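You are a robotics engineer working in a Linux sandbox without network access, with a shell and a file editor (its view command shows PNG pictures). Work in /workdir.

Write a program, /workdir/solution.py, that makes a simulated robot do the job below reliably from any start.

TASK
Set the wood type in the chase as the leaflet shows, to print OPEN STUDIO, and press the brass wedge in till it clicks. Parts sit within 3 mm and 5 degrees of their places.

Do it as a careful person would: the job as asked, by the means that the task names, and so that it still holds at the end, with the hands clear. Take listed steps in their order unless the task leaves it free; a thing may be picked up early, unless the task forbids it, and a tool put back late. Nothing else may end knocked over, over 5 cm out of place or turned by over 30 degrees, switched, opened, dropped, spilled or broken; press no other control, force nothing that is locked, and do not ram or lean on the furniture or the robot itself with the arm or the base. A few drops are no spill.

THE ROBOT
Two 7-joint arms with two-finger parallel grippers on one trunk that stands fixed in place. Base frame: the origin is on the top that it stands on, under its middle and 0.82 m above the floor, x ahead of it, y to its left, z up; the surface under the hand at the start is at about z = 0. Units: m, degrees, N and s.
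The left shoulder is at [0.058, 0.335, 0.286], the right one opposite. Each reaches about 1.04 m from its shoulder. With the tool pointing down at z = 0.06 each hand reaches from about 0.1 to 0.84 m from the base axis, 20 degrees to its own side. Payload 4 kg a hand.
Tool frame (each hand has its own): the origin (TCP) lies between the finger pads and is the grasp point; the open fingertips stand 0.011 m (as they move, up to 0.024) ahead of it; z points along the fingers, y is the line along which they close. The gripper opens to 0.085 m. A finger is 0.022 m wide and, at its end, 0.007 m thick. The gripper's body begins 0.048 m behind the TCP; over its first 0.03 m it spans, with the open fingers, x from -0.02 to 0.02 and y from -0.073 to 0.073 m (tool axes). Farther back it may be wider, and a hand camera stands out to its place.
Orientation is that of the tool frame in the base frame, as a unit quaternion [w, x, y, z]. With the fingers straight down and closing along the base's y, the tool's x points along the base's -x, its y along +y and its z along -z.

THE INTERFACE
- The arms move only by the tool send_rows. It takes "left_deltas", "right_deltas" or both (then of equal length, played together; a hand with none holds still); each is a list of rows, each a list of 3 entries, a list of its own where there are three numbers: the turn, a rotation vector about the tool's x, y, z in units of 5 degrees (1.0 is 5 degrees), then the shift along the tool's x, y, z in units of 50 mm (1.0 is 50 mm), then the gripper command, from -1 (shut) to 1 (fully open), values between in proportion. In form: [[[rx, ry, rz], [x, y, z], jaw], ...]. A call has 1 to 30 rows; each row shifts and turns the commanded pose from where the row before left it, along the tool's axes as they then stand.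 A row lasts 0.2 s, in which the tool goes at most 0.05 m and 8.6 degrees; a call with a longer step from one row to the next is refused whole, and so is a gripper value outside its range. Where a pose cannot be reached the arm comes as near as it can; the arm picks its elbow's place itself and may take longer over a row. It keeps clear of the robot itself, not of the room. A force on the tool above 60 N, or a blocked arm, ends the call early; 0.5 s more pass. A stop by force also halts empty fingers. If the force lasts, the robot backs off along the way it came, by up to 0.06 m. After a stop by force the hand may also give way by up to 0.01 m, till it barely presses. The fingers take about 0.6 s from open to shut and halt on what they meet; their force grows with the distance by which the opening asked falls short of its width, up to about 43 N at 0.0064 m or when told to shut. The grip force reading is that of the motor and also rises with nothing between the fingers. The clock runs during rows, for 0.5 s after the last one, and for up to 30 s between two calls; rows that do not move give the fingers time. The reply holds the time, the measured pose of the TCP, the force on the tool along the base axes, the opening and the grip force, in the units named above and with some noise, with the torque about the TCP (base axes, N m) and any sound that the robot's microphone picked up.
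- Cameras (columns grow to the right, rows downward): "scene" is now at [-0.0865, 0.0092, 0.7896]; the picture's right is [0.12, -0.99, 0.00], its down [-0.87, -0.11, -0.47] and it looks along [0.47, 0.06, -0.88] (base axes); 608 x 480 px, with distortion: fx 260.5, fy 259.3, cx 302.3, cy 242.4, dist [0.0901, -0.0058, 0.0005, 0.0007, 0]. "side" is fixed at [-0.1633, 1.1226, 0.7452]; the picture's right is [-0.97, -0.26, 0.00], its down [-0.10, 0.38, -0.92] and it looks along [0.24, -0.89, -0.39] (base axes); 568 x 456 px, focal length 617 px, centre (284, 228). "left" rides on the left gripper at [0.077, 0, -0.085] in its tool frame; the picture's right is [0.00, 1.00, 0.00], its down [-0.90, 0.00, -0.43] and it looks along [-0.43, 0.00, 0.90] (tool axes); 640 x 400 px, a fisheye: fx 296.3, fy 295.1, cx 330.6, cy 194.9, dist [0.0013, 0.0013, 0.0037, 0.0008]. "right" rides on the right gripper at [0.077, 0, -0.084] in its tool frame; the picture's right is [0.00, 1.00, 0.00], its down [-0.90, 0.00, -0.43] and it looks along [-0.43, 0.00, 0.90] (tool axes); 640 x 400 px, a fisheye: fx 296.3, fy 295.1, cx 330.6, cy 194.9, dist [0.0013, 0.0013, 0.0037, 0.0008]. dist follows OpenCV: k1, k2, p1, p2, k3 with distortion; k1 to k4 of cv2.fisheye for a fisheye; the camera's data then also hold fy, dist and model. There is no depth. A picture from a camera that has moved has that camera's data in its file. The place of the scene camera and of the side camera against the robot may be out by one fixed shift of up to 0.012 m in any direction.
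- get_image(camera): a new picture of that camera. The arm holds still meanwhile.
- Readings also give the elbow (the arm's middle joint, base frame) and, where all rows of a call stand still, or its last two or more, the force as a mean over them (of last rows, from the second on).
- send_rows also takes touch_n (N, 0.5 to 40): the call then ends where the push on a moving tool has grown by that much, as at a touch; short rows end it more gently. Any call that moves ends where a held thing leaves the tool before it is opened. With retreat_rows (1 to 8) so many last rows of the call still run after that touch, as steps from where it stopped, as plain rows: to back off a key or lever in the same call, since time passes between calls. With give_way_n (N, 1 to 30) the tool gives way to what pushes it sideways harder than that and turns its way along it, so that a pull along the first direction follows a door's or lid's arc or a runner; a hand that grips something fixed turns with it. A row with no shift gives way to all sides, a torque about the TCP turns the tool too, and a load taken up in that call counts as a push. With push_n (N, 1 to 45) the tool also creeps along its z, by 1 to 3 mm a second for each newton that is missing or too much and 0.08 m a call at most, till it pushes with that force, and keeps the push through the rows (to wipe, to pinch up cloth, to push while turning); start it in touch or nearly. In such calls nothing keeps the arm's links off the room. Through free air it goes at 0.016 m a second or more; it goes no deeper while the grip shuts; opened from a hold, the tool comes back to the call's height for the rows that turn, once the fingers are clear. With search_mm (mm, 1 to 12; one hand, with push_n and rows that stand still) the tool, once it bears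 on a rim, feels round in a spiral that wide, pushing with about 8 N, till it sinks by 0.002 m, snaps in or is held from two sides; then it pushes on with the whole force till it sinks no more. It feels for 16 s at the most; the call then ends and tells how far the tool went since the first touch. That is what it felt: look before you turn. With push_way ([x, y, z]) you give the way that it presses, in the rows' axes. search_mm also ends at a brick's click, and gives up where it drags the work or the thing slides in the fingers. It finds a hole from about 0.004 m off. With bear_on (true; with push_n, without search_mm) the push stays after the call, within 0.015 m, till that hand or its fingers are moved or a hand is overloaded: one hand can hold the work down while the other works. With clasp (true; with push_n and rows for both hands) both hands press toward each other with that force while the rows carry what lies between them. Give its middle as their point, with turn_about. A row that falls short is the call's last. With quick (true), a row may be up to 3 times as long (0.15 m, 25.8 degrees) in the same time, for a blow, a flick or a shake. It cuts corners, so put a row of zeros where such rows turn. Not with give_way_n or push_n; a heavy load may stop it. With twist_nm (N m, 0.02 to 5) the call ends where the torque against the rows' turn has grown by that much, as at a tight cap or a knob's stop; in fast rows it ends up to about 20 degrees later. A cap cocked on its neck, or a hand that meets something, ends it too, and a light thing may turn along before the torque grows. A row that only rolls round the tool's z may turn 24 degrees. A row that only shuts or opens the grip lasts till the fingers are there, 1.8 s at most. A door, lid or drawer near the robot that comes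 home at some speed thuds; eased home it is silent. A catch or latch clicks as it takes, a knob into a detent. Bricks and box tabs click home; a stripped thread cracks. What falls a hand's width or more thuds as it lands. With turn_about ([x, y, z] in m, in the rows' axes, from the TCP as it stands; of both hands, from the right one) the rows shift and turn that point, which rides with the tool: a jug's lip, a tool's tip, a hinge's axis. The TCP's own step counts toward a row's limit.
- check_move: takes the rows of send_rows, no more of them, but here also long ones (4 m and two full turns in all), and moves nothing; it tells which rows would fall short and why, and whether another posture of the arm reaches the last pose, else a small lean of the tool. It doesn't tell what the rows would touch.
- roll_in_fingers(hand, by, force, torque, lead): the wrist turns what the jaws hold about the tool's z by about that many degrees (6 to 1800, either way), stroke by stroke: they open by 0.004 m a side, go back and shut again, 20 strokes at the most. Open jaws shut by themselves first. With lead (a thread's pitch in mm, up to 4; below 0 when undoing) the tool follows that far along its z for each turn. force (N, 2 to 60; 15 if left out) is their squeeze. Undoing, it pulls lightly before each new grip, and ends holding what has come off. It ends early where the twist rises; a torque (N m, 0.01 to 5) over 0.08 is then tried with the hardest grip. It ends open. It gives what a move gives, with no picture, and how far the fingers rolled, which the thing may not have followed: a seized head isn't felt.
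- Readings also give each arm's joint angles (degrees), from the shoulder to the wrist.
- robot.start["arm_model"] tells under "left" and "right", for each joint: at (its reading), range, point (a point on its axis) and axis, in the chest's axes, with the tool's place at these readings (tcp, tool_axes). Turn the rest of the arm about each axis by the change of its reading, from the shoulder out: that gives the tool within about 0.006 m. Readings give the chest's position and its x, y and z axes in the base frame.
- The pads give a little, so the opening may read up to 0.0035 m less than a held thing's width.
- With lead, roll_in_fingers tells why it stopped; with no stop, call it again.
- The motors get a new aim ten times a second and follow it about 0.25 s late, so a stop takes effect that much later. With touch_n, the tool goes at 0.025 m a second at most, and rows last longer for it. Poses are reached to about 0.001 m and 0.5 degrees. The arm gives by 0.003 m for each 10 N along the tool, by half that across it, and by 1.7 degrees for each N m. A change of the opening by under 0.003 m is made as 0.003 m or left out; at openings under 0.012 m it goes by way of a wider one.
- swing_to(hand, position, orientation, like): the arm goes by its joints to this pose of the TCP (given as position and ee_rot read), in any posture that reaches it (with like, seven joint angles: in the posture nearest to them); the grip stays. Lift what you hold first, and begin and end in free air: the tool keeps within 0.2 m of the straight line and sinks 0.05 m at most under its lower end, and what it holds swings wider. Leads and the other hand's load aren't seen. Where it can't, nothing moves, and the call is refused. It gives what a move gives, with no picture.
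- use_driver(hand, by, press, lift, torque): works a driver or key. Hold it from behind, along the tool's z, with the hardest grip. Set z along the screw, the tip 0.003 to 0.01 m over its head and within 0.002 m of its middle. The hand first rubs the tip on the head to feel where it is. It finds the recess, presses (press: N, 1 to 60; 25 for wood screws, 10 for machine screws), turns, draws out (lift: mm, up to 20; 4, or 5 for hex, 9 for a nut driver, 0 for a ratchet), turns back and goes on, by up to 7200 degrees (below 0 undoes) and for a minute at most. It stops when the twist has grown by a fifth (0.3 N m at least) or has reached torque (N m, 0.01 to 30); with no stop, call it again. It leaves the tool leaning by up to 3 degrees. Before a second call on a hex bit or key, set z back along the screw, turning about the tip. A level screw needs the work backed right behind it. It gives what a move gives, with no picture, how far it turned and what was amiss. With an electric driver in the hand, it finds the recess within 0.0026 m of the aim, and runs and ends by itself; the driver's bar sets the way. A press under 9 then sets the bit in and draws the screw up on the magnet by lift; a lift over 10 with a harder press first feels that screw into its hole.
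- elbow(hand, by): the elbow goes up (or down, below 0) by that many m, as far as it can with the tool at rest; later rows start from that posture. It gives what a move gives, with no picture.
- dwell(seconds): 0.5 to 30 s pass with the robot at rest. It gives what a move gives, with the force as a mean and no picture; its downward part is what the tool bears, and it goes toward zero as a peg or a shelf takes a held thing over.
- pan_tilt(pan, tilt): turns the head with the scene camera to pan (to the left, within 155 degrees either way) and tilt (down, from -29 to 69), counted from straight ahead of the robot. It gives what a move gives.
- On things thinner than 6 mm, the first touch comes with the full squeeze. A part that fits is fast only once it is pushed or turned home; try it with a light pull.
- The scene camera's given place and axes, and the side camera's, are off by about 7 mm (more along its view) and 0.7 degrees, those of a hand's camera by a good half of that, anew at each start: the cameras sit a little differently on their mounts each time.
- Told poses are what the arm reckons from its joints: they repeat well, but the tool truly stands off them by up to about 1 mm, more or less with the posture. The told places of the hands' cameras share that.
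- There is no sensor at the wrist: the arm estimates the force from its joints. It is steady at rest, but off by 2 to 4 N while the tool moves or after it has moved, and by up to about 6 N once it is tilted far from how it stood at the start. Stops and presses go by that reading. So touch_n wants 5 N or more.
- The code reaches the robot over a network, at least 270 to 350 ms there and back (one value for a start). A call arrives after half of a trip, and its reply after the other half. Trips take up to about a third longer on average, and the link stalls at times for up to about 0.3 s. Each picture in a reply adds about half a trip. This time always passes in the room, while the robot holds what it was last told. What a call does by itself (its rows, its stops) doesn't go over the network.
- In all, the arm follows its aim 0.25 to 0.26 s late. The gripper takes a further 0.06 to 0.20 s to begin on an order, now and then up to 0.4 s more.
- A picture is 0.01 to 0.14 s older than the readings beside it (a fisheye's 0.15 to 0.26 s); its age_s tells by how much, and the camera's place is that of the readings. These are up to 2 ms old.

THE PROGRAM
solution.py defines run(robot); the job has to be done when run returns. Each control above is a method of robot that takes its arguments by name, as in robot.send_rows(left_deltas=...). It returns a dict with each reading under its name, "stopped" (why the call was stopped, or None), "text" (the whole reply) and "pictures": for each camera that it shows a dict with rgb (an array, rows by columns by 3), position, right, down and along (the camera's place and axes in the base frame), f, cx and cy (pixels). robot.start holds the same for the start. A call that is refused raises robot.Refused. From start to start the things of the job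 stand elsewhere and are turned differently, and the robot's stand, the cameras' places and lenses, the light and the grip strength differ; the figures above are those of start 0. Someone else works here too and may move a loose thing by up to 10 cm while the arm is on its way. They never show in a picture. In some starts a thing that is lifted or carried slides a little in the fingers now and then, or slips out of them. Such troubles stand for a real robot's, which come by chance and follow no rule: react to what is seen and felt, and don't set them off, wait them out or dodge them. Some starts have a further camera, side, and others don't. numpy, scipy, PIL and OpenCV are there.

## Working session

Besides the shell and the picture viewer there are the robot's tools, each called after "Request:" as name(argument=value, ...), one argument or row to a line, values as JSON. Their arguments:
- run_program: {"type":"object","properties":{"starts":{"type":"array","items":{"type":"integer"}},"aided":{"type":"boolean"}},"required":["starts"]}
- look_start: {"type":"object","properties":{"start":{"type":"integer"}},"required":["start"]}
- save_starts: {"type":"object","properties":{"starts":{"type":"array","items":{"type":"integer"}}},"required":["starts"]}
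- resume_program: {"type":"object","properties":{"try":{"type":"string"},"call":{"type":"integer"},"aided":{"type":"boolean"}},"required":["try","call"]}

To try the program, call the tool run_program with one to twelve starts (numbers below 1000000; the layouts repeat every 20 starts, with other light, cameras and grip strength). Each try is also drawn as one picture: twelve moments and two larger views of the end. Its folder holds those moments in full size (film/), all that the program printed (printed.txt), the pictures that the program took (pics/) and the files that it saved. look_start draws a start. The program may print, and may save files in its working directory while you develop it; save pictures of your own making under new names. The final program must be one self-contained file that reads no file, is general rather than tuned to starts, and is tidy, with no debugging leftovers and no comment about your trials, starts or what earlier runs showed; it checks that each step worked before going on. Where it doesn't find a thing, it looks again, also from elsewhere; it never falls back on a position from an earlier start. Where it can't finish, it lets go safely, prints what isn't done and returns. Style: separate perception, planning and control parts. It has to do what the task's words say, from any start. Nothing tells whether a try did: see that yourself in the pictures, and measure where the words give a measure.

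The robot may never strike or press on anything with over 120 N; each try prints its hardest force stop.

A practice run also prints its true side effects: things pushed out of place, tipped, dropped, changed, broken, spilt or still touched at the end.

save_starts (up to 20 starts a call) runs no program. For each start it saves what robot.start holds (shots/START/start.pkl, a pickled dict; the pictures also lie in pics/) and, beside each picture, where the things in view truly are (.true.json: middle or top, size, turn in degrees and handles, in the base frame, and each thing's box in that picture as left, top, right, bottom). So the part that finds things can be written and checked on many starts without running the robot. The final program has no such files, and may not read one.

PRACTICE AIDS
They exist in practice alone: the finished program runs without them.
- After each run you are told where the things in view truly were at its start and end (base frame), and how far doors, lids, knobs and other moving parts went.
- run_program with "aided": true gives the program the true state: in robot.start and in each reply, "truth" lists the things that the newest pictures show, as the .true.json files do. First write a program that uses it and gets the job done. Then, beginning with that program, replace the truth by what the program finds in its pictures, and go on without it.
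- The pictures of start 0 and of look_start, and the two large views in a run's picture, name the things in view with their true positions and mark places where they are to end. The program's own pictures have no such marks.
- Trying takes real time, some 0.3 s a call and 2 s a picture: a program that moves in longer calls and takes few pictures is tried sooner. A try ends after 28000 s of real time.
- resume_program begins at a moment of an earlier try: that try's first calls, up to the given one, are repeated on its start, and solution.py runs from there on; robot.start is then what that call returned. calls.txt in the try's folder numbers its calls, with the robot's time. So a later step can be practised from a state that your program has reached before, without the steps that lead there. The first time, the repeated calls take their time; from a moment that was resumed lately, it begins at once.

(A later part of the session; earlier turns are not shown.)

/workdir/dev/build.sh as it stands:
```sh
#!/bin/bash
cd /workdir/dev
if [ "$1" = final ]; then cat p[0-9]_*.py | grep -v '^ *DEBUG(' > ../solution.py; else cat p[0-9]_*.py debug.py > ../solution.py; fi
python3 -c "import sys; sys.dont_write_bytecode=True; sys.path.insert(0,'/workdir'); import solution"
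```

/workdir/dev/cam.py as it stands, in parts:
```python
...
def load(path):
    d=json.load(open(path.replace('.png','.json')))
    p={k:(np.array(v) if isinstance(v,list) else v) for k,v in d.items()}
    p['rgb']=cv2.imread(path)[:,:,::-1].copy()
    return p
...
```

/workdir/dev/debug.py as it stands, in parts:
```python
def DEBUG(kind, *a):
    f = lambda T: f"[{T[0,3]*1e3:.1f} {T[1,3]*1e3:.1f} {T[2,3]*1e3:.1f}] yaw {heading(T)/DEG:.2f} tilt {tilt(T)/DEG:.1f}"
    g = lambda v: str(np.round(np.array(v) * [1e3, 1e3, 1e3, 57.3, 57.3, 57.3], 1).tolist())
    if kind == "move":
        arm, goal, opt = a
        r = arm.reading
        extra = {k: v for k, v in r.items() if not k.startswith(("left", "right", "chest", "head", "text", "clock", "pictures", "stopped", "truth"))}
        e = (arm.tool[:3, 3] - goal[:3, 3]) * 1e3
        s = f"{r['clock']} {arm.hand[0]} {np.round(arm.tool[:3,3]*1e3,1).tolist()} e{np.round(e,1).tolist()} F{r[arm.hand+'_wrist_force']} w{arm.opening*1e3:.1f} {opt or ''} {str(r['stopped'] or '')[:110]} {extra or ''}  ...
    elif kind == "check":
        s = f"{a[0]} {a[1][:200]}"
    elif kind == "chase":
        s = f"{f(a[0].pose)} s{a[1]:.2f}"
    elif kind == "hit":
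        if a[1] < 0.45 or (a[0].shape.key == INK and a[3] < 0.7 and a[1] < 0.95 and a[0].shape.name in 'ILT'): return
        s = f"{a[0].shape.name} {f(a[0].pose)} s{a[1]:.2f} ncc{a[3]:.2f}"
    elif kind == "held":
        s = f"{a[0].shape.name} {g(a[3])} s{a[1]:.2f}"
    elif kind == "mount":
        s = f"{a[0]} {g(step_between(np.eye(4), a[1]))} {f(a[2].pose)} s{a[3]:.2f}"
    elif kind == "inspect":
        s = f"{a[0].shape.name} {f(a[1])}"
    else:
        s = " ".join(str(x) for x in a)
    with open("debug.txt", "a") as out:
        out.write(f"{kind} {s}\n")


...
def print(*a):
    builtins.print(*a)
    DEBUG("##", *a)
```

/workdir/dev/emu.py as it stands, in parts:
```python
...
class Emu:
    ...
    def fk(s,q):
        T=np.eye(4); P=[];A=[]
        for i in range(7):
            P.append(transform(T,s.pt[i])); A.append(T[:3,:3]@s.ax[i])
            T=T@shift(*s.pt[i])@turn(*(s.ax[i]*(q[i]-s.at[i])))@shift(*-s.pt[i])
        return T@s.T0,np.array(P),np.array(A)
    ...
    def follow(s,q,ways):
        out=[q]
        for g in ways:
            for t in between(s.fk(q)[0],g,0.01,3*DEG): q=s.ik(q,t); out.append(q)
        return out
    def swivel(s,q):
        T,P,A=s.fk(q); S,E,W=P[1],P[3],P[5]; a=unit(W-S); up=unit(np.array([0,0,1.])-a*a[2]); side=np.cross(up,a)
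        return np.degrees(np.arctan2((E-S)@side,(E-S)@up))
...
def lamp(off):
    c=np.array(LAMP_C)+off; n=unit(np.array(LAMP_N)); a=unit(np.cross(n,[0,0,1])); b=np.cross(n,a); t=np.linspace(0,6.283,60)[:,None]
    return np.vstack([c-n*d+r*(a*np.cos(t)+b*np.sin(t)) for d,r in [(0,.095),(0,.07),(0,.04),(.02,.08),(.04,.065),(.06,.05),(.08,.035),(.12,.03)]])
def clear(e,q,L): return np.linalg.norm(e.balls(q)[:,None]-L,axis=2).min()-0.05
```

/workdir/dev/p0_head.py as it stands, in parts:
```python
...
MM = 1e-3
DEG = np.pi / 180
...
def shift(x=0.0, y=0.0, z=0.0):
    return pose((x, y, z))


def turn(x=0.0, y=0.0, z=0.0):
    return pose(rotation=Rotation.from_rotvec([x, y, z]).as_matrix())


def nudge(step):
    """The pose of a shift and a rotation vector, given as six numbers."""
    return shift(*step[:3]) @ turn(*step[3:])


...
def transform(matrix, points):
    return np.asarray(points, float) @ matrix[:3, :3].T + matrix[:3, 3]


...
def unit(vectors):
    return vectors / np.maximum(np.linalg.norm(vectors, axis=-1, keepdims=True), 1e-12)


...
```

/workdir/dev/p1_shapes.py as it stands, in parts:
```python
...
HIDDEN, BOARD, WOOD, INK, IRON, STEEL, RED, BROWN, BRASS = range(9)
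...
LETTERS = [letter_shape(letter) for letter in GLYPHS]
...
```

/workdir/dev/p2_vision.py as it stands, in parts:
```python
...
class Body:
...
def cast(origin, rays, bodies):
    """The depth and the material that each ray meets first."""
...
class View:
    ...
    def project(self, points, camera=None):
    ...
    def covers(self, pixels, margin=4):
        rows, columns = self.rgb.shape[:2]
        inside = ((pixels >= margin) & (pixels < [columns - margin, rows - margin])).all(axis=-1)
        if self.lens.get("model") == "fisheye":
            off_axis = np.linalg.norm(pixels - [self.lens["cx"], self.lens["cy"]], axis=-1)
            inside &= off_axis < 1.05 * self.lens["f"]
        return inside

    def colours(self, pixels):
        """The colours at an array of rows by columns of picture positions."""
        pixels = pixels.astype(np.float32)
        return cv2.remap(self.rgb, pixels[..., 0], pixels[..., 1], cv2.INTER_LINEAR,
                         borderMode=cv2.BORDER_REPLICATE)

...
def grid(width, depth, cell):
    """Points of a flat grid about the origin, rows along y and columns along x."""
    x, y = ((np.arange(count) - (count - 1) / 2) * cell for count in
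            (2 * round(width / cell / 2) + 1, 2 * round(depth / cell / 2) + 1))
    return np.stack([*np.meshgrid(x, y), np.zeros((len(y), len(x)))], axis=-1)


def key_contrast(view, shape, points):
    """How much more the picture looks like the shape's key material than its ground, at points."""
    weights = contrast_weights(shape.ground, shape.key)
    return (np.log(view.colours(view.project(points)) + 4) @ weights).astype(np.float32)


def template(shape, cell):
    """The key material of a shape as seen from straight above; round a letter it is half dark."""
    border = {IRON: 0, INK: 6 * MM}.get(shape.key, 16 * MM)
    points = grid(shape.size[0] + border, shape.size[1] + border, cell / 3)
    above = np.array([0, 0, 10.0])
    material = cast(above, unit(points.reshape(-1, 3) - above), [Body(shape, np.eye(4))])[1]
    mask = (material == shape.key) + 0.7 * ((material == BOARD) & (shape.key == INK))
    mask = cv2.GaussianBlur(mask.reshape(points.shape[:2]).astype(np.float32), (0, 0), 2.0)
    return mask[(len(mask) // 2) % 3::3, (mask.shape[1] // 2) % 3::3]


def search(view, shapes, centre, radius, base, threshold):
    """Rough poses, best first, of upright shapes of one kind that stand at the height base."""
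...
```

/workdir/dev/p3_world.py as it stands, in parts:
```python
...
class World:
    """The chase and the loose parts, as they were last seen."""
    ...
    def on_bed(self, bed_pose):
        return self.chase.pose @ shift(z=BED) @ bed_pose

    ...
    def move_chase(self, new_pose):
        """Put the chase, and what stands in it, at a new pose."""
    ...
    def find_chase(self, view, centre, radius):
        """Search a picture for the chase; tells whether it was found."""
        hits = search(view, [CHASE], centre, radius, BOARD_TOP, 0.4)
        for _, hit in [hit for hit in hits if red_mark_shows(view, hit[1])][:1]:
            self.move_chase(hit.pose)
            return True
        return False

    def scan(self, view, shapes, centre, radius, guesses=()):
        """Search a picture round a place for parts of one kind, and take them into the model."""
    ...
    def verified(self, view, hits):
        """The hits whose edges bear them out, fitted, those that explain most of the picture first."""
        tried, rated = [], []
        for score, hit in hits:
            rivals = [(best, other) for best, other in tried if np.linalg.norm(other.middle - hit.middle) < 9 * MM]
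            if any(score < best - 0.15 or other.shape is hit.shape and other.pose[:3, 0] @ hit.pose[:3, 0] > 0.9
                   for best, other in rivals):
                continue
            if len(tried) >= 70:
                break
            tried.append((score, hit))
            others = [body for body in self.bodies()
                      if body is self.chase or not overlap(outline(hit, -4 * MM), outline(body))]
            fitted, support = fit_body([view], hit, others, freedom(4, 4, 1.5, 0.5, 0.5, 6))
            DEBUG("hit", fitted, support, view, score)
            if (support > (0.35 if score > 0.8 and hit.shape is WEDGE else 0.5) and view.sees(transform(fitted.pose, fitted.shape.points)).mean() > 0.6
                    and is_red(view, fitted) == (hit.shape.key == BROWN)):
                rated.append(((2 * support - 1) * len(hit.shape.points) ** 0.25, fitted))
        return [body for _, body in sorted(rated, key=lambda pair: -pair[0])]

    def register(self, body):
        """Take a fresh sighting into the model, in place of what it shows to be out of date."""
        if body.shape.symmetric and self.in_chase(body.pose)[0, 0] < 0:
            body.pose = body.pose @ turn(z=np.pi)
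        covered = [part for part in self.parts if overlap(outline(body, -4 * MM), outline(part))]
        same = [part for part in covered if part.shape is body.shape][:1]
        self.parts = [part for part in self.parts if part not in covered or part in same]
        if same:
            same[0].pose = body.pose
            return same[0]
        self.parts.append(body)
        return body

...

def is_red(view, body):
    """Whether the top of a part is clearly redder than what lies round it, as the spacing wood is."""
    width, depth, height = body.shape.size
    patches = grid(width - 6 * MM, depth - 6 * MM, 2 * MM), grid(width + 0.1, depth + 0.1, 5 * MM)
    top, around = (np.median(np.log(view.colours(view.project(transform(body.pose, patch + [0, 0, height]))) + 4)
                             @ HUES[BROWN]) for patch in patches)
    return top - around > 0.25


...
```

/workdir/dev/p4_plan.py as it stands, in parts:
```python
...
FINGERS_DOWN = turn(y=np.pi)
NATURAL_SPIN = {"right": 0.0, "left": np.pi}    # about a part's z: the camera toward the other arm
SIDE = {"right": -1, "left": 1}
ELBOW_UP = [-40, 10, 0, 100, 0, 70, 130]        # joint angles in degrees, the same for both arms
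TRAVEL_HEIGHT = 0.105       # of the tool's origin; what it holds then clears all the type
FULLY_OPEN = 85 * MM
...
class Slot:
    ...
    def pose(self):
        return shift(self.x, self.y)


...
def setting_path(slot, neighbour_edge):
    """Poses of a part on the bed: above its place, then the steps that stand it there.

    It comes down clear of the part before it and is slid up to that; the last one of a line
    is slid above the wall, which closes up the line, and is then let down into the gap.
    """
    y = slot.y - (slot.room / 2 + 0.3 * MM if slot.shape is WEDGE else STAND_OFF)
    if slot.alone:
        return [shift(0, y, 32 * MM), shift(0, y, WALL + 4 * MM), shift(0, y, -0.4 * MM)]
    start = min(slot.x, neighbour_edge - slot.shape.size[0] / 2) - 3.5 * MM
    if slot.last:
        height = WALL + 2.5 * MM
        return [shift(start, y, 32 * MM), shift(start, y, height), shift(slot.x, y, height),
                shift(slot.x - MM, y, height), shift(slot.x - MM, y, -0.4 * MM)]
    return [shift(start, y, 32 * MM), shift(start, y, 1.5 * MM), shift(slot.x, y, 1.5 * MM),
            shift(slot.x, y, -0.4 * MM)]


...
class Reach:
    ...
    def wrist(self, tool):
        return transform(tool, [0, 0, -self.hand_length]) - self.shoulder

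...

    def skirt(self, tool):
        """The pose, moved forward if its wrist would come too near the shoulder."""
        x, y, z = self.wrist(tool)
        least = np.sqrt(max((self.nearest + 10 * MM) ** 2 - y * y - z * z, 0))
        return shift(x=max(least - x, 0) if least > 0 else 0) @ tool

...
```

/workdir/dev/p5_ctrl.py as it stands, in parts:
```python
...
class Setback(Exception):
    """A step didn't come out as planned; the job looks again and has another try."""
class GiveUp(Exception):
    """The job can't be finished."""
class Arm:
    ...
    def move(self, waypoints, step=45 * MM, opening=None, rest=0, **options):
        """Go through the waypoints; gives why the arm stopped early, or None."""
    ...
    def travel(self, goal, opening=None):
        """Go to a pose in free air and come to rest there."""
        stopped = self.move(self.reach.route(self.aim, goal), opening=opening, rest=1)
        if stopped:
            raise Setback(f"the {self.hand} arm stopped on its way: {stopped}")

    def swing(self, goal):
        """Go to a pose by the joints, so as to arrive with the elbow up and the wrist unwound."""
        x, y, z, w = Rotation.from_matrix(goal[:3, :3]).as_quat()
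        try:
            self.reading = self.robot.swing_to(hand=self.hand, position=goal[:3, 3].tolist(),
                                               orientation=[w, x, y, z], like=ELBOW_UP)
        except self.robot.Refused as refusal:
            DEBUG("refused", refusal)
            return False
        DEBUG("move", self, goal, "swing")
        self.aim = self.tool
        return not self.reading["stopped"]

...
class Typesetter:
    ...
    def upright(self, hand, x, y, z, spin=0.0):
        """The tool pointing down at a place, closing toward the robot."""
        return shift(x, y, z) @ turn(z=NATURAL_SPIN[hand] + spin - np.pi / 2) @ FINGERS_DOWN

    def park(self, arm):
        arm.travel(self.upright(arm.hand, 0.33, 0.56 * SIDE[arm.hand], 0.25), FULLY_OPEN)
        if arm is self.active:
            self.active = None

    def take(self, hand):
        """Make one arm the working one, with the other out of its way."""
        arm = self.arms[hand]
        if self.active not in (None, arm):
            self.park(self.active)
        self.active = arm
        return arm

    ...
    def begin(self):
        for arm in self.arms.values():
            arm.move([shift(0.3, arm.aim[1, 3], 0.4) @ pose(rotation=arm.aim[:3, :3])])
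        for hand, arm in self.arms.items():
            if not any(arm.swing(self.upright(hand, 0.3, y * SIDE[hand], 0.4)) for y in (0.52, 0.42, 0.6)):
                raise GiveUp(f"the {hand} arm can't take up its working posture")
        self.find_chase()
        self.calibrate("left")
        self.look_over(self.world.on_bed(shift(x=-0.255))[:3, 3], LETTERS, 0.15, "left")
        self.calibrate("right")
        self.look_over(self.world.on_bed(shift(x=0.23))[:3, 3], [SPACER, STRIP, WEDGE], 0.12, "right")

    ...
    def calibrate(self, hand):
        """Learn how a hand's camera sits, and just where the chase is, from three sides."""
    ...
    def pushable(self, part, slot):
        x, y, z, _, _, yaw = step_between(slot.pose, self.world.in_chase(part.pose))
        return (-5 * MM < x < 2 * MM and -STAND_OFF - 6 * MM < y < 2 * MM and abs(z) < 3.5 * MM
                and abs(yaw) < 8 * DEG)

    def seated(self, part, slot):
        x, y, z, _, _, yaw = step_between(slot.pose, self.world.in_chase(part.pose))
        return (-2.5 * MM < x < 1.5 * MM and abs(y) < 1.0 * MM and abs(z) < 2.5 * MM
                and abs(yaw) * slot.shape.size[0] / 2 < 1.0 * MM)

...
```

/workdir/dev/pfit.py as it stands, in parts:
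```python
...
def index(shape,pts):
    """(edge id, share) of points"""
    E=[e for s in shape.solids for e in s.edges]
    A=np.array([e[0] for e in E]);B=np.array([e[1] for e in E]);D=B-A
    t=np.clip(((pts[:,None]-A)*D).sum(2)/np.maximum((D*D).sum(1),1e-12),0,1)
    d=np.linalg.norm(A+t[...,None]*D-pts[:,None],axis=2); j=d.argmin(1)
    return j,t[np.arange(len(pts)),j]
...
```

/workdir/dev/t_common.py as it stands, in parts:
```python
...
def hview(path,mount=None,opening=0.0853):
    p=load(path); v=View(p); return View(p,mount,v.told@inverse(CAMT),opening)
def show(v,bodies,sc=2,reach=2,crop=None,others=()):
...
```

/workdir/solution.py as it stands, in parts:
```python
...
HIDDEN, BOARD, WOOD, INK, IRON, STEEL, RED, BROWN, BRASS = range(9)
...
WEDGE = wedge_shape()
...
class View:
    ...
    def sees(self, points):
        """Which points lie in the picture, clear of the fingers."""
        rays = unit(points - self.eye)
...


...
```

```bash
cd /workdir/dev; cat > t12.py <<'E'
import emu
from emu import *
emu.LAMP_C=(0.310,0.282,0.783); emu.LAMP_N=(-0.88,0.33,-0.35)
def up(hand,x,y,z,spin=0): return shift(x,y,z)@turn(z=NATURAL_SPIN[hand]+spin-np.pi/2)@FINGERS_DOWN
st=pickle.load(open('/workdir/shots/0/start.pkl','rb')); e=Emu(st,'left')
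def with_swivel(e,q,goal,sw):
    for _ in range(80):
        q=e.follow(q,[goal])[-1]
        T,P,A=e.fk(q); J=np.vstack([np.cross(A,T[:3,3]-P).T,A.T]); n=np.linalg.svd(J)[2][-1]
        d=(e.swivel(q+n*1e-3)-e.swivel(q))/1e-3; err=sw-e.swivel(q)
        if abs(err)<.3: break
        q=q+n*np.clip(err/d,-.1,.1)
    return q
Ls=[lamp(np.array([x,y,0])) for x in (0,-.05) for y in (-.05,0,.05,.1,.15)]
if __name__=='__main__':
  q0=np.array([-60,30,-60,110,20,70,130])*DEG
  for sw in (45,55,65):
    print('swivel',sw)
    q=q0
    for x,y,z in ((.2,.6,.22),(.3,.56,.22),(.38,.5,.04),(.38,.3,.04),(.38,.3,.25),(.2,.5,.04),(.2,.3,.04),(.2,.2,.04),(.3,.05,.04),(.3,.05,.17),(.22,-.1,.04),(.33,-.15,.04),(.33,-.3,.04)):
        g=up('left',x,y,z); q=with_swivel(e,q,g,sw); T,P,A=e.fk(q)
        print((x,y,z),np.round(q/DEG).astype(int),P[3],f'sw {e.swivel(q):.0f} err {np.linalg.norm(T[:3,3]-g[:3,3]):.3f} clear {min(clear(e,q,L) for L in Ls):.3f}')
E
python3 t12.py
```

```text
swivel 45
(0.2, 0.6, 0.22) [-125   35  -92  116   37   70  108] [-0.08  0.52  0.64] sw 45 err 0.000 clear 0.182
(0.3, 0.56, 0.22) [-101   36  -87  112   38   70   90] [0.   0.56 0.63] sw 45 err 0.000 clear 0.141
(0.38, 0.5, 0.04) [-67  52 -61 121  65  50  56] [0.18 0.64 0.55] sw 45 err 0.000 clear 0.179
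(0.38, 0.3, 0.04) [-36  51 -63 128  68  48  17] [0.32 0.53 0.56] sw 45 err 0.000 clear 0.080
(0.38, 0.3, 0.25) [-56  34 -92 110  35  75  43] [0.18 0.53 0.64] sw 45 err 0.000 clear 0.044
(0.2, 0.5, 0.04) [-99  63 -83 145  79  65  48] [-0.01  0.7   0.48] sw 67 err 0.008 clear 0.311
(0.2, 0.3, 0.04) [  13   20    1  144  178  -18 -100] [0.2  0.3  0.68] sw 0 err 0.086 clear 0.018
(0.2, 0.2, 0.04) [  43   24    1  143  179  -14 -131] [0.19 0.22 0.67] sw 0 err 0.049 clear 0.020
(0.3, 0.05, 0.04) [  50   34    1  121  178  -25 -138] [0.21 0.15 0.63] sw 0 err 0.000 clear 0.026
(0.3, 0.05, 0.17) [  56   18    8  113  177  -49 -136] [0.14 0.22 0.69] sw -2 err 0.000 clear 0.047
(0.22, -0.1, 0.04) [  71   41    2  103  178  -36 -158] [0.16 0.07 0.6 ] sw -0 err 0.001 clear 0.104
(0.33, -0.15, 0.04) [  61   49    2   83  178  -48 -149] [0.22 0.05 0.56] sw -0 err 0.001 clear 0.131
(0.33, -0.3, 0.04) [  67   67    1   42  179  -71 -156] [ 0.22 -0.03  0.45] sw 0 err 0.001 clear 0.268
swivel 55
(0.2, 0.6, 0.22) [-123   42  -98  116   43   75  100] [-0.1   0.55  0.6 ] sw 55 err 0.000 clear 0.183
(0.3, 0.56, 0.22) [-101   43  -94  112   44   76   83] [-0.   0.6  0.6] sw 55 err 0.000 clear 0.141
(0.38, 0.5, 0.04) [-71  59 -70 121  70  59  51] [0.17 0.67 0.51] sw 55 err 0.000 clear 0.230
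(0.38, 0.3, 0.04) [-39  58 -71 128  73  57  12] [0.33 0.56 0.51] sw 55 err 0.000 clear 0.130
(0.38, 0.3, 0.25) [-55  41 -98 110  41  80  35] [0.21 0.56 0.61] sw 55 err 0.000 clear 0.059
(0.2, 0.5, 0.04) [-99  63 -83 145  79  65  48] [-0.01  0.7   0.48] sw 67 err 0.008 clear 0.311
(0.2, 0.3, 0.04) [  13   20    1  144  178  -18 -100] [0.2  0.3  0.68] sw 0 err 0.086 clear 0.018
(0.2, 0.2, 0.04) [  43   24    1  143  179  -14 -131] [0.19 0.22 0.67] sw 0 err 0.049 clear 0.020
(0.3, 0.05, 0.04) [  50   34    1  121  178  -25 -138] [0.21 0.15 0.63] sw 0 err 0.000 clear 0.026
(0.3, 0.05, 0.17) [  56   18    8  113  177  -49 -136] [0.14 0.22 0.69] sw -2 err 0.000 clear 0.047
(0.22, -0.1, 0.04) [  71   41    2  103  178  -36 -158] [0.16 0.07 0.6 ] sw -0 err 0.001 clear 0.104
(0.33, -0.15, 0.04) [  61   49    2   83  178  -48 -149] [0.22 0.05 0.56] sw -0 err 0.001 clear 0.131
(0.33, -0.3, 0.04) [  67   67    1   42  179  -71 -156] [ 0.22 -0.03  0.45] sw 0 err 0.001 clear 0.268
swivel 65
(0.2, 0.6, 0.22) [-121   49 -103  116   48   82   93] [-0.11  0.59  0.57] sw 65 err 0.000 clear 0.184
(0.3, 0.56, 0.22) [ -99   50 -100  112   49   83   76] [-0.    0.64  0.56] sw 65 err 0.000 clear 0.142
(0.38, 0.5, 0.04) [-73  66 -77 121  74  68  48] [0.16 0.7  0.46] sw 65 err 0.000 clear 0.280
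(0.38, 0.3, 0.04) [-41  65 -79 128  76  67   9] [0.34 0.59 0.47] sw 65 err 0.000 clear 0.183
(0.38, 0.3, 0.25) [ -52   47 -104  110   46   86   28] [0.24 0.58 0.58] sw 65 err 0.000 clear 0.078
(0.2, 0.5, 0.04) [-99  63 -83 145  79  65  48] [-0.01  0.7   0.48] sw 67 err 0.007 clear 0.311
(0.2, 0.3, 0.04) [  13   20    1  144  178  -18 -100] [0.2  0.3  0.68] sw 0 err 0.086 clear 0.018
(0.2, 0.2, 0.04) [  43   24    1  145  179  -12 -131] [0.19 0.22 0.67] sw 1 err 0.040 clear 0.019
(0.3, 0.05, 0.04) [  50   34    1  121  178  -25 -138] [0.21 0.15 0.63] sw 0 err 0.000 clear 0.026
(0.3, 0.05, 0.17) [  56   18    8  113  177  -49 -136] [0.14 0.22 0.69] sw -2 err 0.000 clear 0.047
(0.22, -0.1, 0.04) [  71   41    2  103  178  -36 -158] [0.16 0.07 0.6 ] sw -0 err 0.001 clear 0.104
(0.33, -0.15, 0.04) [  61   49    2   83  178  -48 -149] [0.22 0.05 0.56] sw -0 err 0.001 clear 0.131
(0.33, -0.3, 0.04) [  67   67    1   42  179  -71 -156] [ 0.22 -0.03  0.45] sw 0 err 0.001 clear 0.268
```

```bash
cd /workdir/dev; cat > t13.py <<'E'
from t12 import *
q0=np.array([-100,45,-95,112,45,80,80])*DEG
for sw in (55,):
    q=q0
    for x,y,z in ((.3,.56,.22),(.33,.3,.1),(.25,.2,.1),(.25,.15,.04),(.3,.05,.04),(.3,.05,.17),(.22,-.1,.04),(.33,-.15,.04),(.33,-.3,.04)):
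        g=up('left',x,y,z); q=with_swivel(e,q,g,sw); T,P,A=e.fk(q)
        print((x,y,z),np.round(q/DEG).astype(int),P[3],f'sw {e.swivel(q):.0f} err {np.linalg.norm(T[:3,3]-g[:3,3]):.3f} clear {min(clear(e,q,L) for L in Ls):.3f}')
g=up('left',.27,.58,.22); qp=with_swivel(e,q0,g,62); print(qp/DEG)
for s in range(20):
    st=pickle.load(open(f'/workdir/shots/{s}/start.pkl','rb')); e=Emu(st,'left'); q=e.at; T=e.fk(q)[0]; keep=pose(rotation=T[:3,:3]); x,y,z=T[:3,3]
    c=lambda qs:min(clear(e,q,L) for q in qs for L in Ls)
    way=e.follow(q,[shift(x-.02,y,min(z,max(z-.06,.25)))@keep,shift(.3,y,.22)@keep]); 
    way2=e.follow(way[-1],[shift(.27,.58,.22)@keep])
    sw=[way2[-1]+(qp-way2[-1])*t for t in np.linspace(0,1,30)]
    tcp=np.array([e.fk(q)[0][:3,3] for q in sw])
    print(s,f'start {c([q]):.3f} down {c(way):.3f} out {c(way2):.3f} swing {c(sw):.3f}',np.round(way2[-1]/DEG).astype(int),tcp.min(0),tcp.max(0))
E
python3 t13.py
```

```text
(0.3, 0.56, 0.22) [-101   43  -94  112   44   76   83] [-0.   0.6  0.6] sw 55 err 0.000 clear 0.141
(0.33, 0.3, 0.1) [-46  49 -84 133  61  59  14] [0.27 0.57 0.56] sw 55 err 0.000 clear 0.098
(0.25, 0.2, 0.1) [-21  47 -87 140  61  57 -19] [0.34 0.45 0.58] sw 55 err 0.000 clear 0.047
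(0.25, 0.15, 0.04) [ -3  56 -73 139  77  55 -36] [0.4  0.36 0.53] sw 55 err 0.000 clear 0.097
(0.3, 0.05, 0.04) [  7  59 -69 119  70  59 -25] [0.42 0.3  0.51] sw 55 err 0.000 clear 0.120
(0.3, 0.05, 0.17) [  0  48 -84 111  51  72 -12] [0.37 0.34 0.57] sw 55 err 0.000 clear 0.045
(0.22, -0.1, 0.04) [ 33  62 -66 102  65  63 -33] [0.38 0.14 0.49] sw 55 err 0.000 clear 0.146
(0.33, -0.15, 0.04) [ 31  66 -62  82  60  68 -11] [0.39 0.14 0.46] sw 55 err 0.000 clear 0.174
(0.33, -0.3, 0.04) [ 53  76 -56  40  55  81   4] [0.31 0.01 0.39] sw 55 err 0.000 clear 0.283
[-106.43   47.39  -98.83  113.05   47.47   80.73   83.55]
0 start -0.015 down -0.015 out 0.075 swing 0.004 [ 69 -46  79 116  46  80 175] [0.24 0.57 0.2 ] [0.27 0.61 0.4 ]
1 start 0.030 down 0.030 out 0.061 swing 0.074 [ -48    9    2  115    0   57 -129] [0.24 0.53 0.17] [0.27 0.58 0.22]
2 start -0.008 down -0.008 out 0.047 swing 0.030 [ -14   10   43  116   -8   57 -120] [0.22 0.52 0.15] [0.27 0.58 0.22]
3 start -0.003 down -0.004 out 0.056 swing 0.004 [ 69 -46  79 116  46  80 175] [0.24 0.57 0.2 ] [0.27 0.61 0.4 ]
4 start 0.023 down 0.023 out 0.079 swing 0.153 [-105   53 -104  113   51   86  168] [0.27 0.58 0.22] [0.27 0.58 0.22]
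5 start -0.038 down -0.038 out 0.054 swing 0.041 [ -22    9   32  115   -6   57 -123] [0.23 0.52 0.15] [0.27 0.58 0.22]
6 start 0.009 down 0.009 out 0.070 swing 0.153 [-105   51 -102  113   50   85  170] [0.27 0.58 0.22] [0.27 0.58 0.22]
7 start 0.012 down 0.012 out 0.097 swing 0.153 [-105   52 -103  113   51   86  169] [0.27 0.58 0.22] [0.27 0.58 0.22]
8 start -0.009 down -0.009 out 0.008 swing -0.003 [   9   17   75  116  -19   60 -106] [0.2  0.5  0.13] [0.27 0.58 0.22]
9 start 0.011 down 0.011 out 0.111 swing -0.001 [ 73 -56  71 116  51  89 166] [0.22 0.57 0.21] [0.28 0.61 0.44]
10 start 0.004 down 0.004 out 0.089 swing 0.153 [-104   55 -105  113   52   88  166] [0.27 0.58 0.22] [0.27 0.58 0.22]
11 start -0.011 down -0.011 out 0.067 swing 0.153 [-107   47  -99  113   47   80  174] [0.27 0.58 0.22] [0.27 0.58 0.22]
12 start 0.021 down 0.021 out 0.091 swing -0.001 [ 73 -56  71 116  52  90 165] [0.22 0.57 0.21] [0.28 0.61 0.44]
13 start 0.059 down 0.059 out 0.092 swing 0.002 [ 82 -72  57 116  58 110 151] [0.18 0.53 0.22] [0.28 0.62 0.49]
14 start -0.014 down -0.014 out 0.079 swing 0.153 [-107   46  -98  113   47   79  175] [0.27 0.58 0.22] [0.27 0.58 0.22]
15 start -0.021 down -0.021 out 0.075 swing 0.004 [ 85 -75  54 116  59 114 148] [0.17 0.53 0.22] [0.28 0.62 0.5 ]
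16 start -0.036 down -0.036 out 0.058 swing 0.046 [ -26    9   28  115   -5   57 -124] [0.23 0.53 0.15] [0.27 0.58 0.22]
17 start -0.004 down -0.004 out 0.075 swing 0.153 [-107   47  -98  113   47   80  174] [0.27 0.58 0.22] [0.27 0.58 0.22]
18 start 0.009 down 0.009 out 0.095 swing 0.003 [ 82 -73  57 116  58 110 151] [0.18 0.53 0.22] [0.28 0.62 0.5 ]
19 start 0.005 down 0.005 out 0.074 swing 0.012 [  83  -12  129  116   11   57 -139] [0.24 0.55 0.15] [0.27 0.58 0.28]
```

```bash
cd /workdir/dev; cat > t13.py <<'E'
from t12 import *
q0=np.array([-100,45,-95,112,45,80,80])*DEG
for P in ((.2,.62,.2),(.15,.68,.2)):
  g=up('left',*P); qp=with_swivel(e,q0,g,60); qu=with_swivel(e,qp,g,8); print(np.round(qp/DEG),np.round(qu/DEG))
  rows=[]
  for s in range(20):
    st=pickle.load(open(f'/workdir/shots/{s}/start.pkl','rb')); e=Emu(st,'left'); q=e.at; T=e.fk(q)[0]; keep=pose(rotation=T[:3,:3]); x,y,z=T[:3,3]
    c=lambda qs:min(clear(e,q,L) for q in qs for L in Ls)
    way=e.follow(q,[shift(x-.02,y,min(z,max(z-.06,.25)))@keep,shift(.3,y,.2)@keep]); 
    way2=e.follow(way[-1],[shift(.3,.56,.2)@keep,shift(*P)@keep])
    lin=lambda a,b:[a+(b-a)*t for t in np.linspace(0,1,30)]
    sw=lin(way2[-1],qp); sw2=lin(way2[-1],qu)+lin(qu,qp)
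    tcp=np.array([e.fk(q)[0][:3,3] for q in sw2])
    rows.append([c(way2),c(sw),c(sw2),*tcp.min(0),*tcp.max(0)])
  rows=np.array(rows); np.set_printoptions(precision=3); print(rows.min(0),rows.max(0))
E
python3 t13.py
```

```text
[-121.   47.  -96.  116.   49.   77.   97.] [-92.  12. -33. 117.   8.  53. 145.]
[-0.     0.002  0.006  0.111  0.551  0.165  0.2    0.62   0.2  ] [0.127 0.208 0.125 0.192 0.582 0.171 0.201 0.641 0.4  ]
[-127.   49.  -91.  110.   50.   78.  112.] [-95.  16. -24. 110.   8.  55. 157.]
[-0.002 -0.016  0.008  0.06   0.57   0.157  0.152  0.68   0.2  ] [0.127 0.249 0.142 0.15  0.641 0.167 0.166 0.698 0.429]
```

View /workdir/start0/pics/000_side.png

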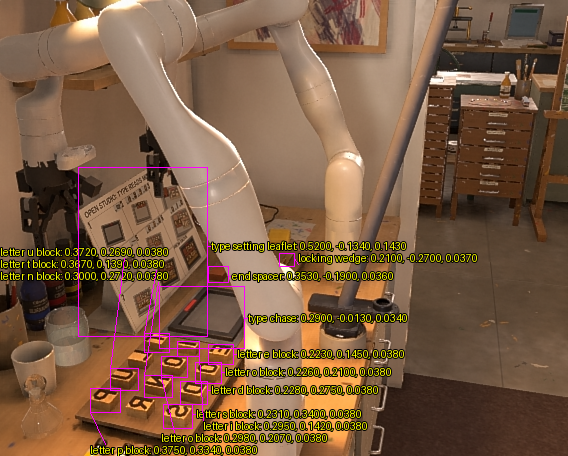

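```bash
cd /workdir; ls runs/009_start1 runs/009_start1/pics | head -70 | tr '\n' ' '; echo; grep -h '^mount' runs/00[789]*/debug.txt | cut -c1-120; cat dev/cam.py | head -30; python3 -c "
import json; d=json.load(open('shots/1/pics/'+sorted(__import__('os').listdir('shots/1/pics'))[0])) if 0 else None
import os; print(os.listdir('shots/1/pics'))"
```

```text
runs/009_start1: calls.txt debug.txt film film.png pics printed.txt solution.py  runs/009_start1/pics: 000_left.json 000_left.png 000_right.json 000_right.png 000_scene.json 000_scene.png 000_side.json 000_side.png 007_scene.json 007_scene.png 010_left.json 010_left.png 014_left.json 014_left.png 018_left.json 018_left.png 020_left.json 020_left.png 026_right.json 026_right.png 029_right.json 029_right.png 033_right.json 033_right.png 035_right.json 035_right.png 039_right.json 039_right.png 046_right.json 046_right.png 054_right.json 054_right.png 062_right.json 062_right.png 072_right.json 072_right.png 078_right.json 078_right.png 083_left.json 083_left.png 091_left.json 091_left.png 100_left.json 100_left.png 106_left.json 106_left.png 111_right.json 111_right.png 118_right.json 118_right.png 127_right.json 127_right.png 133_right.json 133_right.png 137_left.json 137_left.png 144_left.json 144_left.png 153_left.json 153_left.png 
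mount left [-1.2, 0.6, -1.6, -0.6, -0.1, -0.1] [288.8 -12.4 26.0] yaw -92.37 tilt 0.0 s0.95
mount right [-1.6, -2.4, 0.5, -0.1, 0.3, 0.1] [289.4 -12.4 26.0] yaw -92.05 tilt 0.0 s0.97
mount left [-1.3, 0.7, -1.5, -0.6, -0.0, -0.1] [288.8 -12.4 26.0] yaw -92.29 tilt 0.0 s0.95
mount right [-1.5, -2.8, 0.5, -0.1, 0.2, 0.1] [289.3 -12.4 26.0] yaw -92.05 tilt 0.0 s0.96
mount left [-0.7, -0.4, -5.9, -0.3, -0.0, -0.1] [296.6 -70.8 26.0] yaw -87.63 tilt 0.0 s0.98
mount right [1.5, -1.3, 1.6, -0.5, 0.2, 0.1] [297.9 -71.0 26.0] yaw -87.77 tilt 0.0 s0.87
mount left [-1.3, 1.2, -1.6, -0.5, -0.0, -0.2] [288.6 -12.2 26.0] yaw -92.20 tilt 0.0 s0.95
mount right [-1.4, -2.2, 0.6, -0.0, 0.3, 0.1] [289.5 -12.3 26.0] yaw -92.03 tilt 0.0 s0.98
mount left [-0.7, 2.2, 2.7, 0.2, -0.2, -0.1] [291.9 148.3 26.0] yaw -88.94 tilt 0.0 s0.94
mount right [-3.4, 1.4, -2.6, -0.5, -0.0, 0.2] [291.7 147.7 26.0] yaw -89.46 tilt 0.0 s0.94
import numpy as np, cv2, json, pickle
def load(path):
    d=json.load(open(path.replace('.png','.json')))
    p={k:(np.array(v) if isinstance(v,list) else v) for k,v in d.items()}
    p['rgb']=cv2.imread(path)[:,:,::-1].copy()
    return p
def project(p,X):
    X=np.asarray(X,float)
    d=X-p['position']
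    x=d@p['right'];y=d@p['down'];z=d@p['along']
    fy=p.get('fy',p['f'])
    if p.get('model')=='fisheye':
        r=np.hypot(x,y)+1e-12; t=np.arctan2(r,z); k=p['dist']; t2=t*t
        s=t*(1+t2*(k[0]+t2*(k[1]+t2*(k[2]+t2*k[3]))))/r
        return np.stack([p['cx']+p['f']*x*s,p['cy']+fy*y*s],-1)
    x=x/z;y=y/z
    if 'dist' in p:
        k1,k2,p1,p2,k3=p['dist'];r2=x*x+y*y;g=1+r2*(k1+r2*(k2+r2*k3))
        x,y=x*g+2*p1*x*y+p2*(r2+2*x*x),y*g+p1*(r2+2*y*y)+2*p2*x*y
    return np.stack([p['cx']+p['f']*x,p['cy']+fy*y],-1)
def ortho(p,c,yaw,z,w,h,res):
    """view from above: right = board's -y, up = +x"""
    a=np.radians(yaw); ex=np.array([np.cos(a),np.sin(a),0]); ey=np.array([-np.sin(a),np.cos(a),0])
    u=(np.arange(int(round(w/res)))+.5)*res-w/2; v=h/2-(np.arange(int(round(h/res)))+.5)*res
    X=np.array([c[0],c[1],z])+u[None,:,None]*ex+v[:,None,None]*ey
    m=project(p,X).astype(np.float32)
    return cv2.remap(p['rgb'],m[...,0],m[...,1],cv2.INTER_CUBIC)
['000_scene.png', '000_left.json', '000_left.png', '000_side.true.json', '000_scene.json', '000_scene.true.json', '000_right.true.json', '000_right.png', '000_left.true.json', '000_side.json', '000_right.json', '000_side.png']
```

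```bash
cd /workdir/dev; python3 - <<'E'
s=open('p2_vision.py').read()
s=s.replace('''def template(shape, cell):''','''def likeness(view, body):
    """How well the picture of a block's top agrees with the letter that it should bear, up to 1."""
    cell = 0.5 * MM
    points = transform(body.pose, grid(*body.shape.size[:2], cell) + [0, 0, body.shape.height - MM])
    flat = points.reshape(-1, 3)
    material = cast(view.eye, unit(flat - view.eye), [body, *view.screens])[1].reshape(points.shape[:2])
    blur = np.linalg.norm(body.middle - view.eye) / view.lens["f"] / cell
    expected = cv2.GaussianBlur((material == INK).astype(np.float32), (0, 0), blur)
    usable = np.isin(material, (INK, WOOD)) & view.covers(view.project(points))
    usable = cv2.erode(usable.astype(np.uint8), np.ones((3, 3))) > 0
    if usable.mean() < 0.4:
        return 0.0
    return np.corrcoef(expected[usable], key_contrast(view, body.shape, points)[usable])[0, 1]


def template(shape, cell):''')
open('p2_vision.py','w').write(s)
E
cat > t14.py <<'E'
from t_common import *
import re
for run in ['007_start0','008_start0','008_start1','008_start2','008_start3','009_start0','009_start1','009_start13']:
    d=f'/workdir/runs/{run}'
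    m=[l for l in open(d+'/debug.txt') if l.startswith('mount left')]
    if not m: continue
    v=np.array(json.loads(re.search(r'\[.*?\]',m[0]).group(0)))/[1e3,1e3,1e3,57.3,57.3,57.3]
    c=[float(x) for x in re.findall(r'\[(.*?)\]',m[0])[1].split()]; yaw=float(re.search(r'yaw (\S+)',m[0]).group(1))
    pics=sorted(glob.glob(d+'/pics/*_left.png'))[1:]
    w=World(); w.move_chase(shift(*np.array(c)*MM)@turn(z=yaw*DEG))
    view=hview(pics[3],nudge(v)); t=time.time()
    found=w.scan(view,LETTERS,w.on_bed(shift(x=-.255))[:3,3],.15)
    print(run,os.path.basename(pics[3]),len(found),f'{time.time()-t:.1f}s')
    out=[]
    for b in found:
        r=[]
        for sh in LETTERS:
            for sp in ((0,) if sh.symmetric else (0,np.pi)):
                if sh.size[0]==b.shape.size[0]:
                    r.append((likeness(view,Body(sh,b.pose@turn(z=sp))),sh.name+("'" if sp else '')))
        r.sort(reverse=True); out.append(f"{b.shape.name}:"+' '.join(f'{n}{s:.2f}' for s,n in r[:2]))
    print('  ',' | '.join(out))
E
python3 t14.py
```

```text
007_start0 019_left.png 12 1.3s
   R:R0.96 P0.75 | D:D0.98 O0.93 | S:S0.96 O0.58 | P:P0.96 R0.75 | O:O0.96 D'0.91 | N:N0.96 R'0.51 | U:U0.97 D0.74 | O:O0.93 D0.90 | T:T0.97 T'0.38 | I:I0.90 | E:E0.94 L0.58 | L:L0.94 E0.53
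008_start0 019_left.png 12 1.3s
   N:N0.97 R'0.51 | D:D0.98 O0.92 | S:S0.96 O0.59 | P:P0.97 R0.74 | O:O0.95 D0.89 | U:U0.98 D0.74 | R:R0.96 P0.77 | T:T0.98 T'0.38 | E:E0.92 L0.58 | O:O0.93 D0.89 | I:I0.93 | L:L0.79 U0.46
008_start3 020_left.png 12 1.4s
   D:D0.97 O0.90 | S:S0.96 O0.57 | P:P0.96 R0.75 | N:N0.95 R'0.46 | U:U0.97 D0.75 | T:T0.97 T'0.36 | O:O0.93 D0.91 | R:R0.96 P0.76 | I:I0.97 | L:L0.91 E0.48 | E:E0.91 L0.56 | O:O0.79 D0.76
009_start0 019_left.png 12 1.4s
   R:R0.96 P0.75 | D:D0.98 O0.92 | S:S0.96 O0.58 | P:P0.96 R0.75 | O:O0.94 D0.87 | O:O0.92 D0.88 | U:U0.97 D0.74 | N:N0.97 R'0.48 | T:T0.97 T'0.37 | I:I0.94 | L:L0.93 E0.52 | E:E0.86 L0.50
009_start1 020_left.png 12 1.4s
   R:R0.96 P0.76 | D:D0.98 O0.91 | S:S0.97 O0.56 | P:P0.96 R0.75 | O:O0.87 D0.82 | U:U0.98 D0.76 | T:T0.98 T'0.39 | N:N0.93 R'0.52 | I:I0.97 | L:L0.91 E0.51 | O:O0.91 D0.87 | E:E0.86 L0.46
```

```bash
cd /workdir/dev; cat > t15.py <<'E'
from t_common import *
import re
rows=[]
for run in ['008_start0','008_start3','009_start1']:
    d=f'/workdir/runs/{run}'
    m=[l for l in open(d+'/debug.txt') if l.startswith('mount left')]
    v=np.array(json.loads(re.search(r'\[.*?\]',m[0]).group(0)))/[1e3,1e3,1e3,57.3,57.3,57.3]
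    c=[float(x) for x in re.findall(r'\[(.*?)\]',m[0])[1].split()]; yaw=float(re.search(r'yaw (\S+)',m[0]).group(1))
    pics=sorted(glob.glob(d+'/pics/*_left.png'))[1:]
    w=World(); w.move_chase(shift(*np.array(c)*MM)@turn(z=yaw*DEG))
    view=hview(pics[3],nudge(v))
    found=w.scan(view,LETTERS,w.on_bed(shift(x=-.255))[:3,3],.15)
    ims=[]
    for b in sorted(found,key=lambda b:b.shape.name):
        if b.shape.name in 'OD':
            pts=transform(b.pose,grid(.038,.048,.0002)+[0,0,.023])[::-1]
            im=(255*(view.colours(view.project(pts))/255)**.7).astype('uint8')[:,:,::-1].copy()
            mat=cast(view.eye,unit(pts.reshape(-1,3)-view.eye),[b])[1].reshape(pts.shape[:2])
            im2=im.copy(); im2[cv2.Canny((mat==INK).astype('uint8')*255,50,100)>0]=(0,255,0)
            ims+= [im,im2]
    rows.append(np.hstack(ims))
cv2.imwrite('/workdir/pics/od.png',np.vstack(rows))
E
python3 t15.py
```

```text
(no output)
```

View /workdir/pics/od.png

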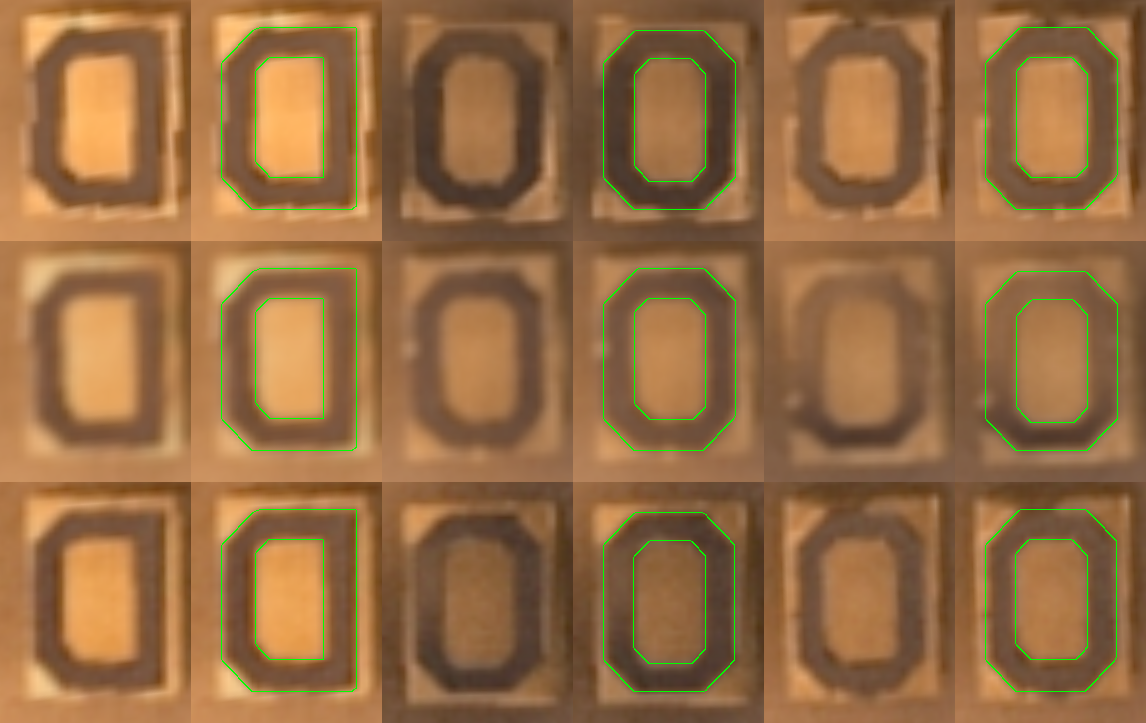

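```bash
cd /workdir/dev; cp -r /workdir/dev /tmp/dev_backup_1; python3 - <<'E'
s=open('p3_world.py').read()
old=s[s.index('            DEBUG("hit"'):s.index('    def register')]
new='''            if not borne_out(view, fitted, support, score):
                DEBUG("hit", fitted, support, view, score, None)
                continue
            rating = likeness(view, fitted) * hit.shape.size[0] ** 0.2 if hit.shape.key == INK else support
            DEBUG("hit", fitted, support, view, score, rating)
            rated.append((rating, fitted))
        return [body for _, body in sorted(rated, key=lambda pair: -pair[0])]

'''
s=s.replace(old,new)
s=s.replace('''def is_red(view, body):''','''def borne_out(view, body, support, score):
    """Whether a fitted search hit is real.  Brass mirrors its surroundings, so fewer of its edges show."""
    needed = 0.35 if body.shape is WEDGE and score > 0.8 else 0.5
    return (support > needed and view.sees(transform(body.pose, body.shape.points)).mean() > 0.6
            and is_red(view, body) == (body.shape.key == BROWN)
            and (body.shape.key != INK or likeness(view, body) > 0.55))


def is_red(view, body):''')
open('p3_world.py','w').write(s)

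s=open('debug.py').read()
s=s.replace('''        if a[1] < 0.45 or (a[0].shape.key == INK and a[3] < 0.7 and a[1] < 0.95 and a[0].shape.name in 'ILT'): return
        s = f"{a[0].shape.name} {f(a[0].pose)} s{a[1]:.2f} ncc{a[3]:.2f}"''','''        if a[1] < 0.3: return
        s = f"{a[0].shape.name} {f(a[0].pose)} s{a[1]:.2f} ncc{a[3]:.2f} r{a[4] and round(a[4]/a[0].shape.size[0]**(0.2 if a[0].shape.key==INK else 0),2)}"''')
s=s.replace(''' J{[round(j) for j in r[arm.hand+'_joint angles']]}"''',''' J{[round(j) for j in r[arm.hand+'_joint angles']]} E{[round(j,2) for j in r[arm.hand+'_elbow']]}"''')
open('debug.py','w').write(s)

s=open('p4_plan.py').read()
s=s.replace('''ELBOW_UP = [-40, 10, 0, 100, 0, 70, 130]        # joint angles in degrees, the same for both arms
''','''# Postures as joint angles in degrees.  A lamp hangs over the left of the bench, so the left arm
# folds up beside it first and then works with its elbow swung outward.
POSTURES = {"right": [[-40, 10, 0, 100, 0, 70, 130]],
            "left": [[-92, 12, -33, 117, 8, 53, 145], [-121, 47, -96, 116, 49, 77, 97]]}
PARKING = {"right": (0.3, -0.56, 0.25), "left": (0.2, 0.62, 0.2)}
ELBOW_OUT = 62 * DEG
''')
s=s.replace('''    def skirt(self, tool):''','''    def elbow_excess(self, tool, elbow):
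        """How much higher the elbow stands than it would if it were swung outward."""
        axis = unit(self.wrist(tool))
        radial = (elbow - self.shoulder) - axis * ((elbow - self.shoulder) @ axis)
        return radial[2] - np.linalg.norm(radial) * np.hypot(*axis[:2]) * np.cos(ELBOW_OUT)

    def skirt(self, tool):''')
s=s.replace('''    return [shift(start, y, 32 * MM), shift(start, y, 1.5 * MM), shift(slot.x, y, 1.5 * MM),
            shift(slot.x, y, -0.4 * MM)]''','''    return [shift(start, y, 32 * MM), shift(start, y, 1.5 * MM), shift(slot.x + MM, y, 1.5 * MM),
            shift(slot.x + 0.5 * MM, y, -0.4 * MM)]''')
open('p4_plan.py','w').write(s)

s=open('p5_ctrl.py').read()
s=s.replace('''            raise Setback(f"the {self.hand} arm stopped on its way: {stopped}")

    def swing(self, goal):
        """Go to a pose by the joints, so as to arrive with the elbow up and the wrist unwound."""''','''            raise Setback(f"the {self.hand} arm stopped on its way: {stopped}")
        excess = self.reach.elbow_excess(self.tool, self.reading[f"{self.hand}_elbow"])
        if self.hand == "left" and excess > 0.035:
            self.reading = self.robot.elbow(hand=self.hand, by=-float(excess))
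            DEBUG("move", self, goal, f"elbow {excess:.3f}")

    def swing(self, goal, posture):
        """Go to a pose by the joints, in a posture like the given one; tells whether that worked."""''')
s=s.replace("like=ELBOW_UP)","like=posture)")
s=s.replace('''arm.travel(self.upright(arm.hand, 0.33, 0.56 * SIDE[arm.hand], 0.25), FULLY_OPEN)''','''arm.travel(self.upright(arm.hand, *PARKING[arm.hand]), FULLY_OPEN)''')
old=s[s.index('        for arm in self.arms.values():\n            arm.move([shift(0.3'):s.index('        self.find_chase()\n        self.calibrate("left")')]
s=s.replace(old,'''        for arm in self.arms.values():
            self.withdraw(arm)
''')
s=s.replace('''    def take(self, hand):''','''    def withdraw(self, arm):
        """Bring an arm from wherever it starts to its parking place and its working posture."""
        (x, y, z), parking = arm.aim[:3, 3], PARKING[arm.hand]
        way = [(x - 0.02, y, np.clip(z - 0.06, min(z, 0.28), 1)), (0.3, y, parking[2]),
               (0.3, 0.56 * SIDE[arm.hand], parking[2]), parking]
        arm.move([pose(point, arm.aim[:3, :3]) for point in way], step=30 * MM, opening=FULLY_OPEN)
        if not all(arm.swing(self.upright(arm.hand, *parking), posture) for posture in POSTURES[arm.hand]):
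            raise GiveUp(f"the {arm.hand} arm can't take up its working posture")

    def take(self, hand):''')
s=s.replace('''        return (-5 * MM < x < 2 * MM and -STAND''','''        return (-7 * MM < x < 2 * MM and -STAND''')
s=s.replace('''        return (-2.5 * MM < x < 1.5 * MM and abs(y)''','''        return (-7 * MM < x < 2 * MM and abs(y)''')
open('p5_ctrl.py','w').write(s)
E
./build.sh; cat > e6.py <<'E'

def run(robot):
    job=Typesetter(robot)
    try:
        job.begin()
        print(''.join(sorted(p.shape.name[0] for p in job.world.parts)))
    except (GiveUp,Setback) as e: print('FAIL',e)
E
cat p[0-9]_*.py debug.py e6.py > ../solution.py
```

```text
(no output)
```

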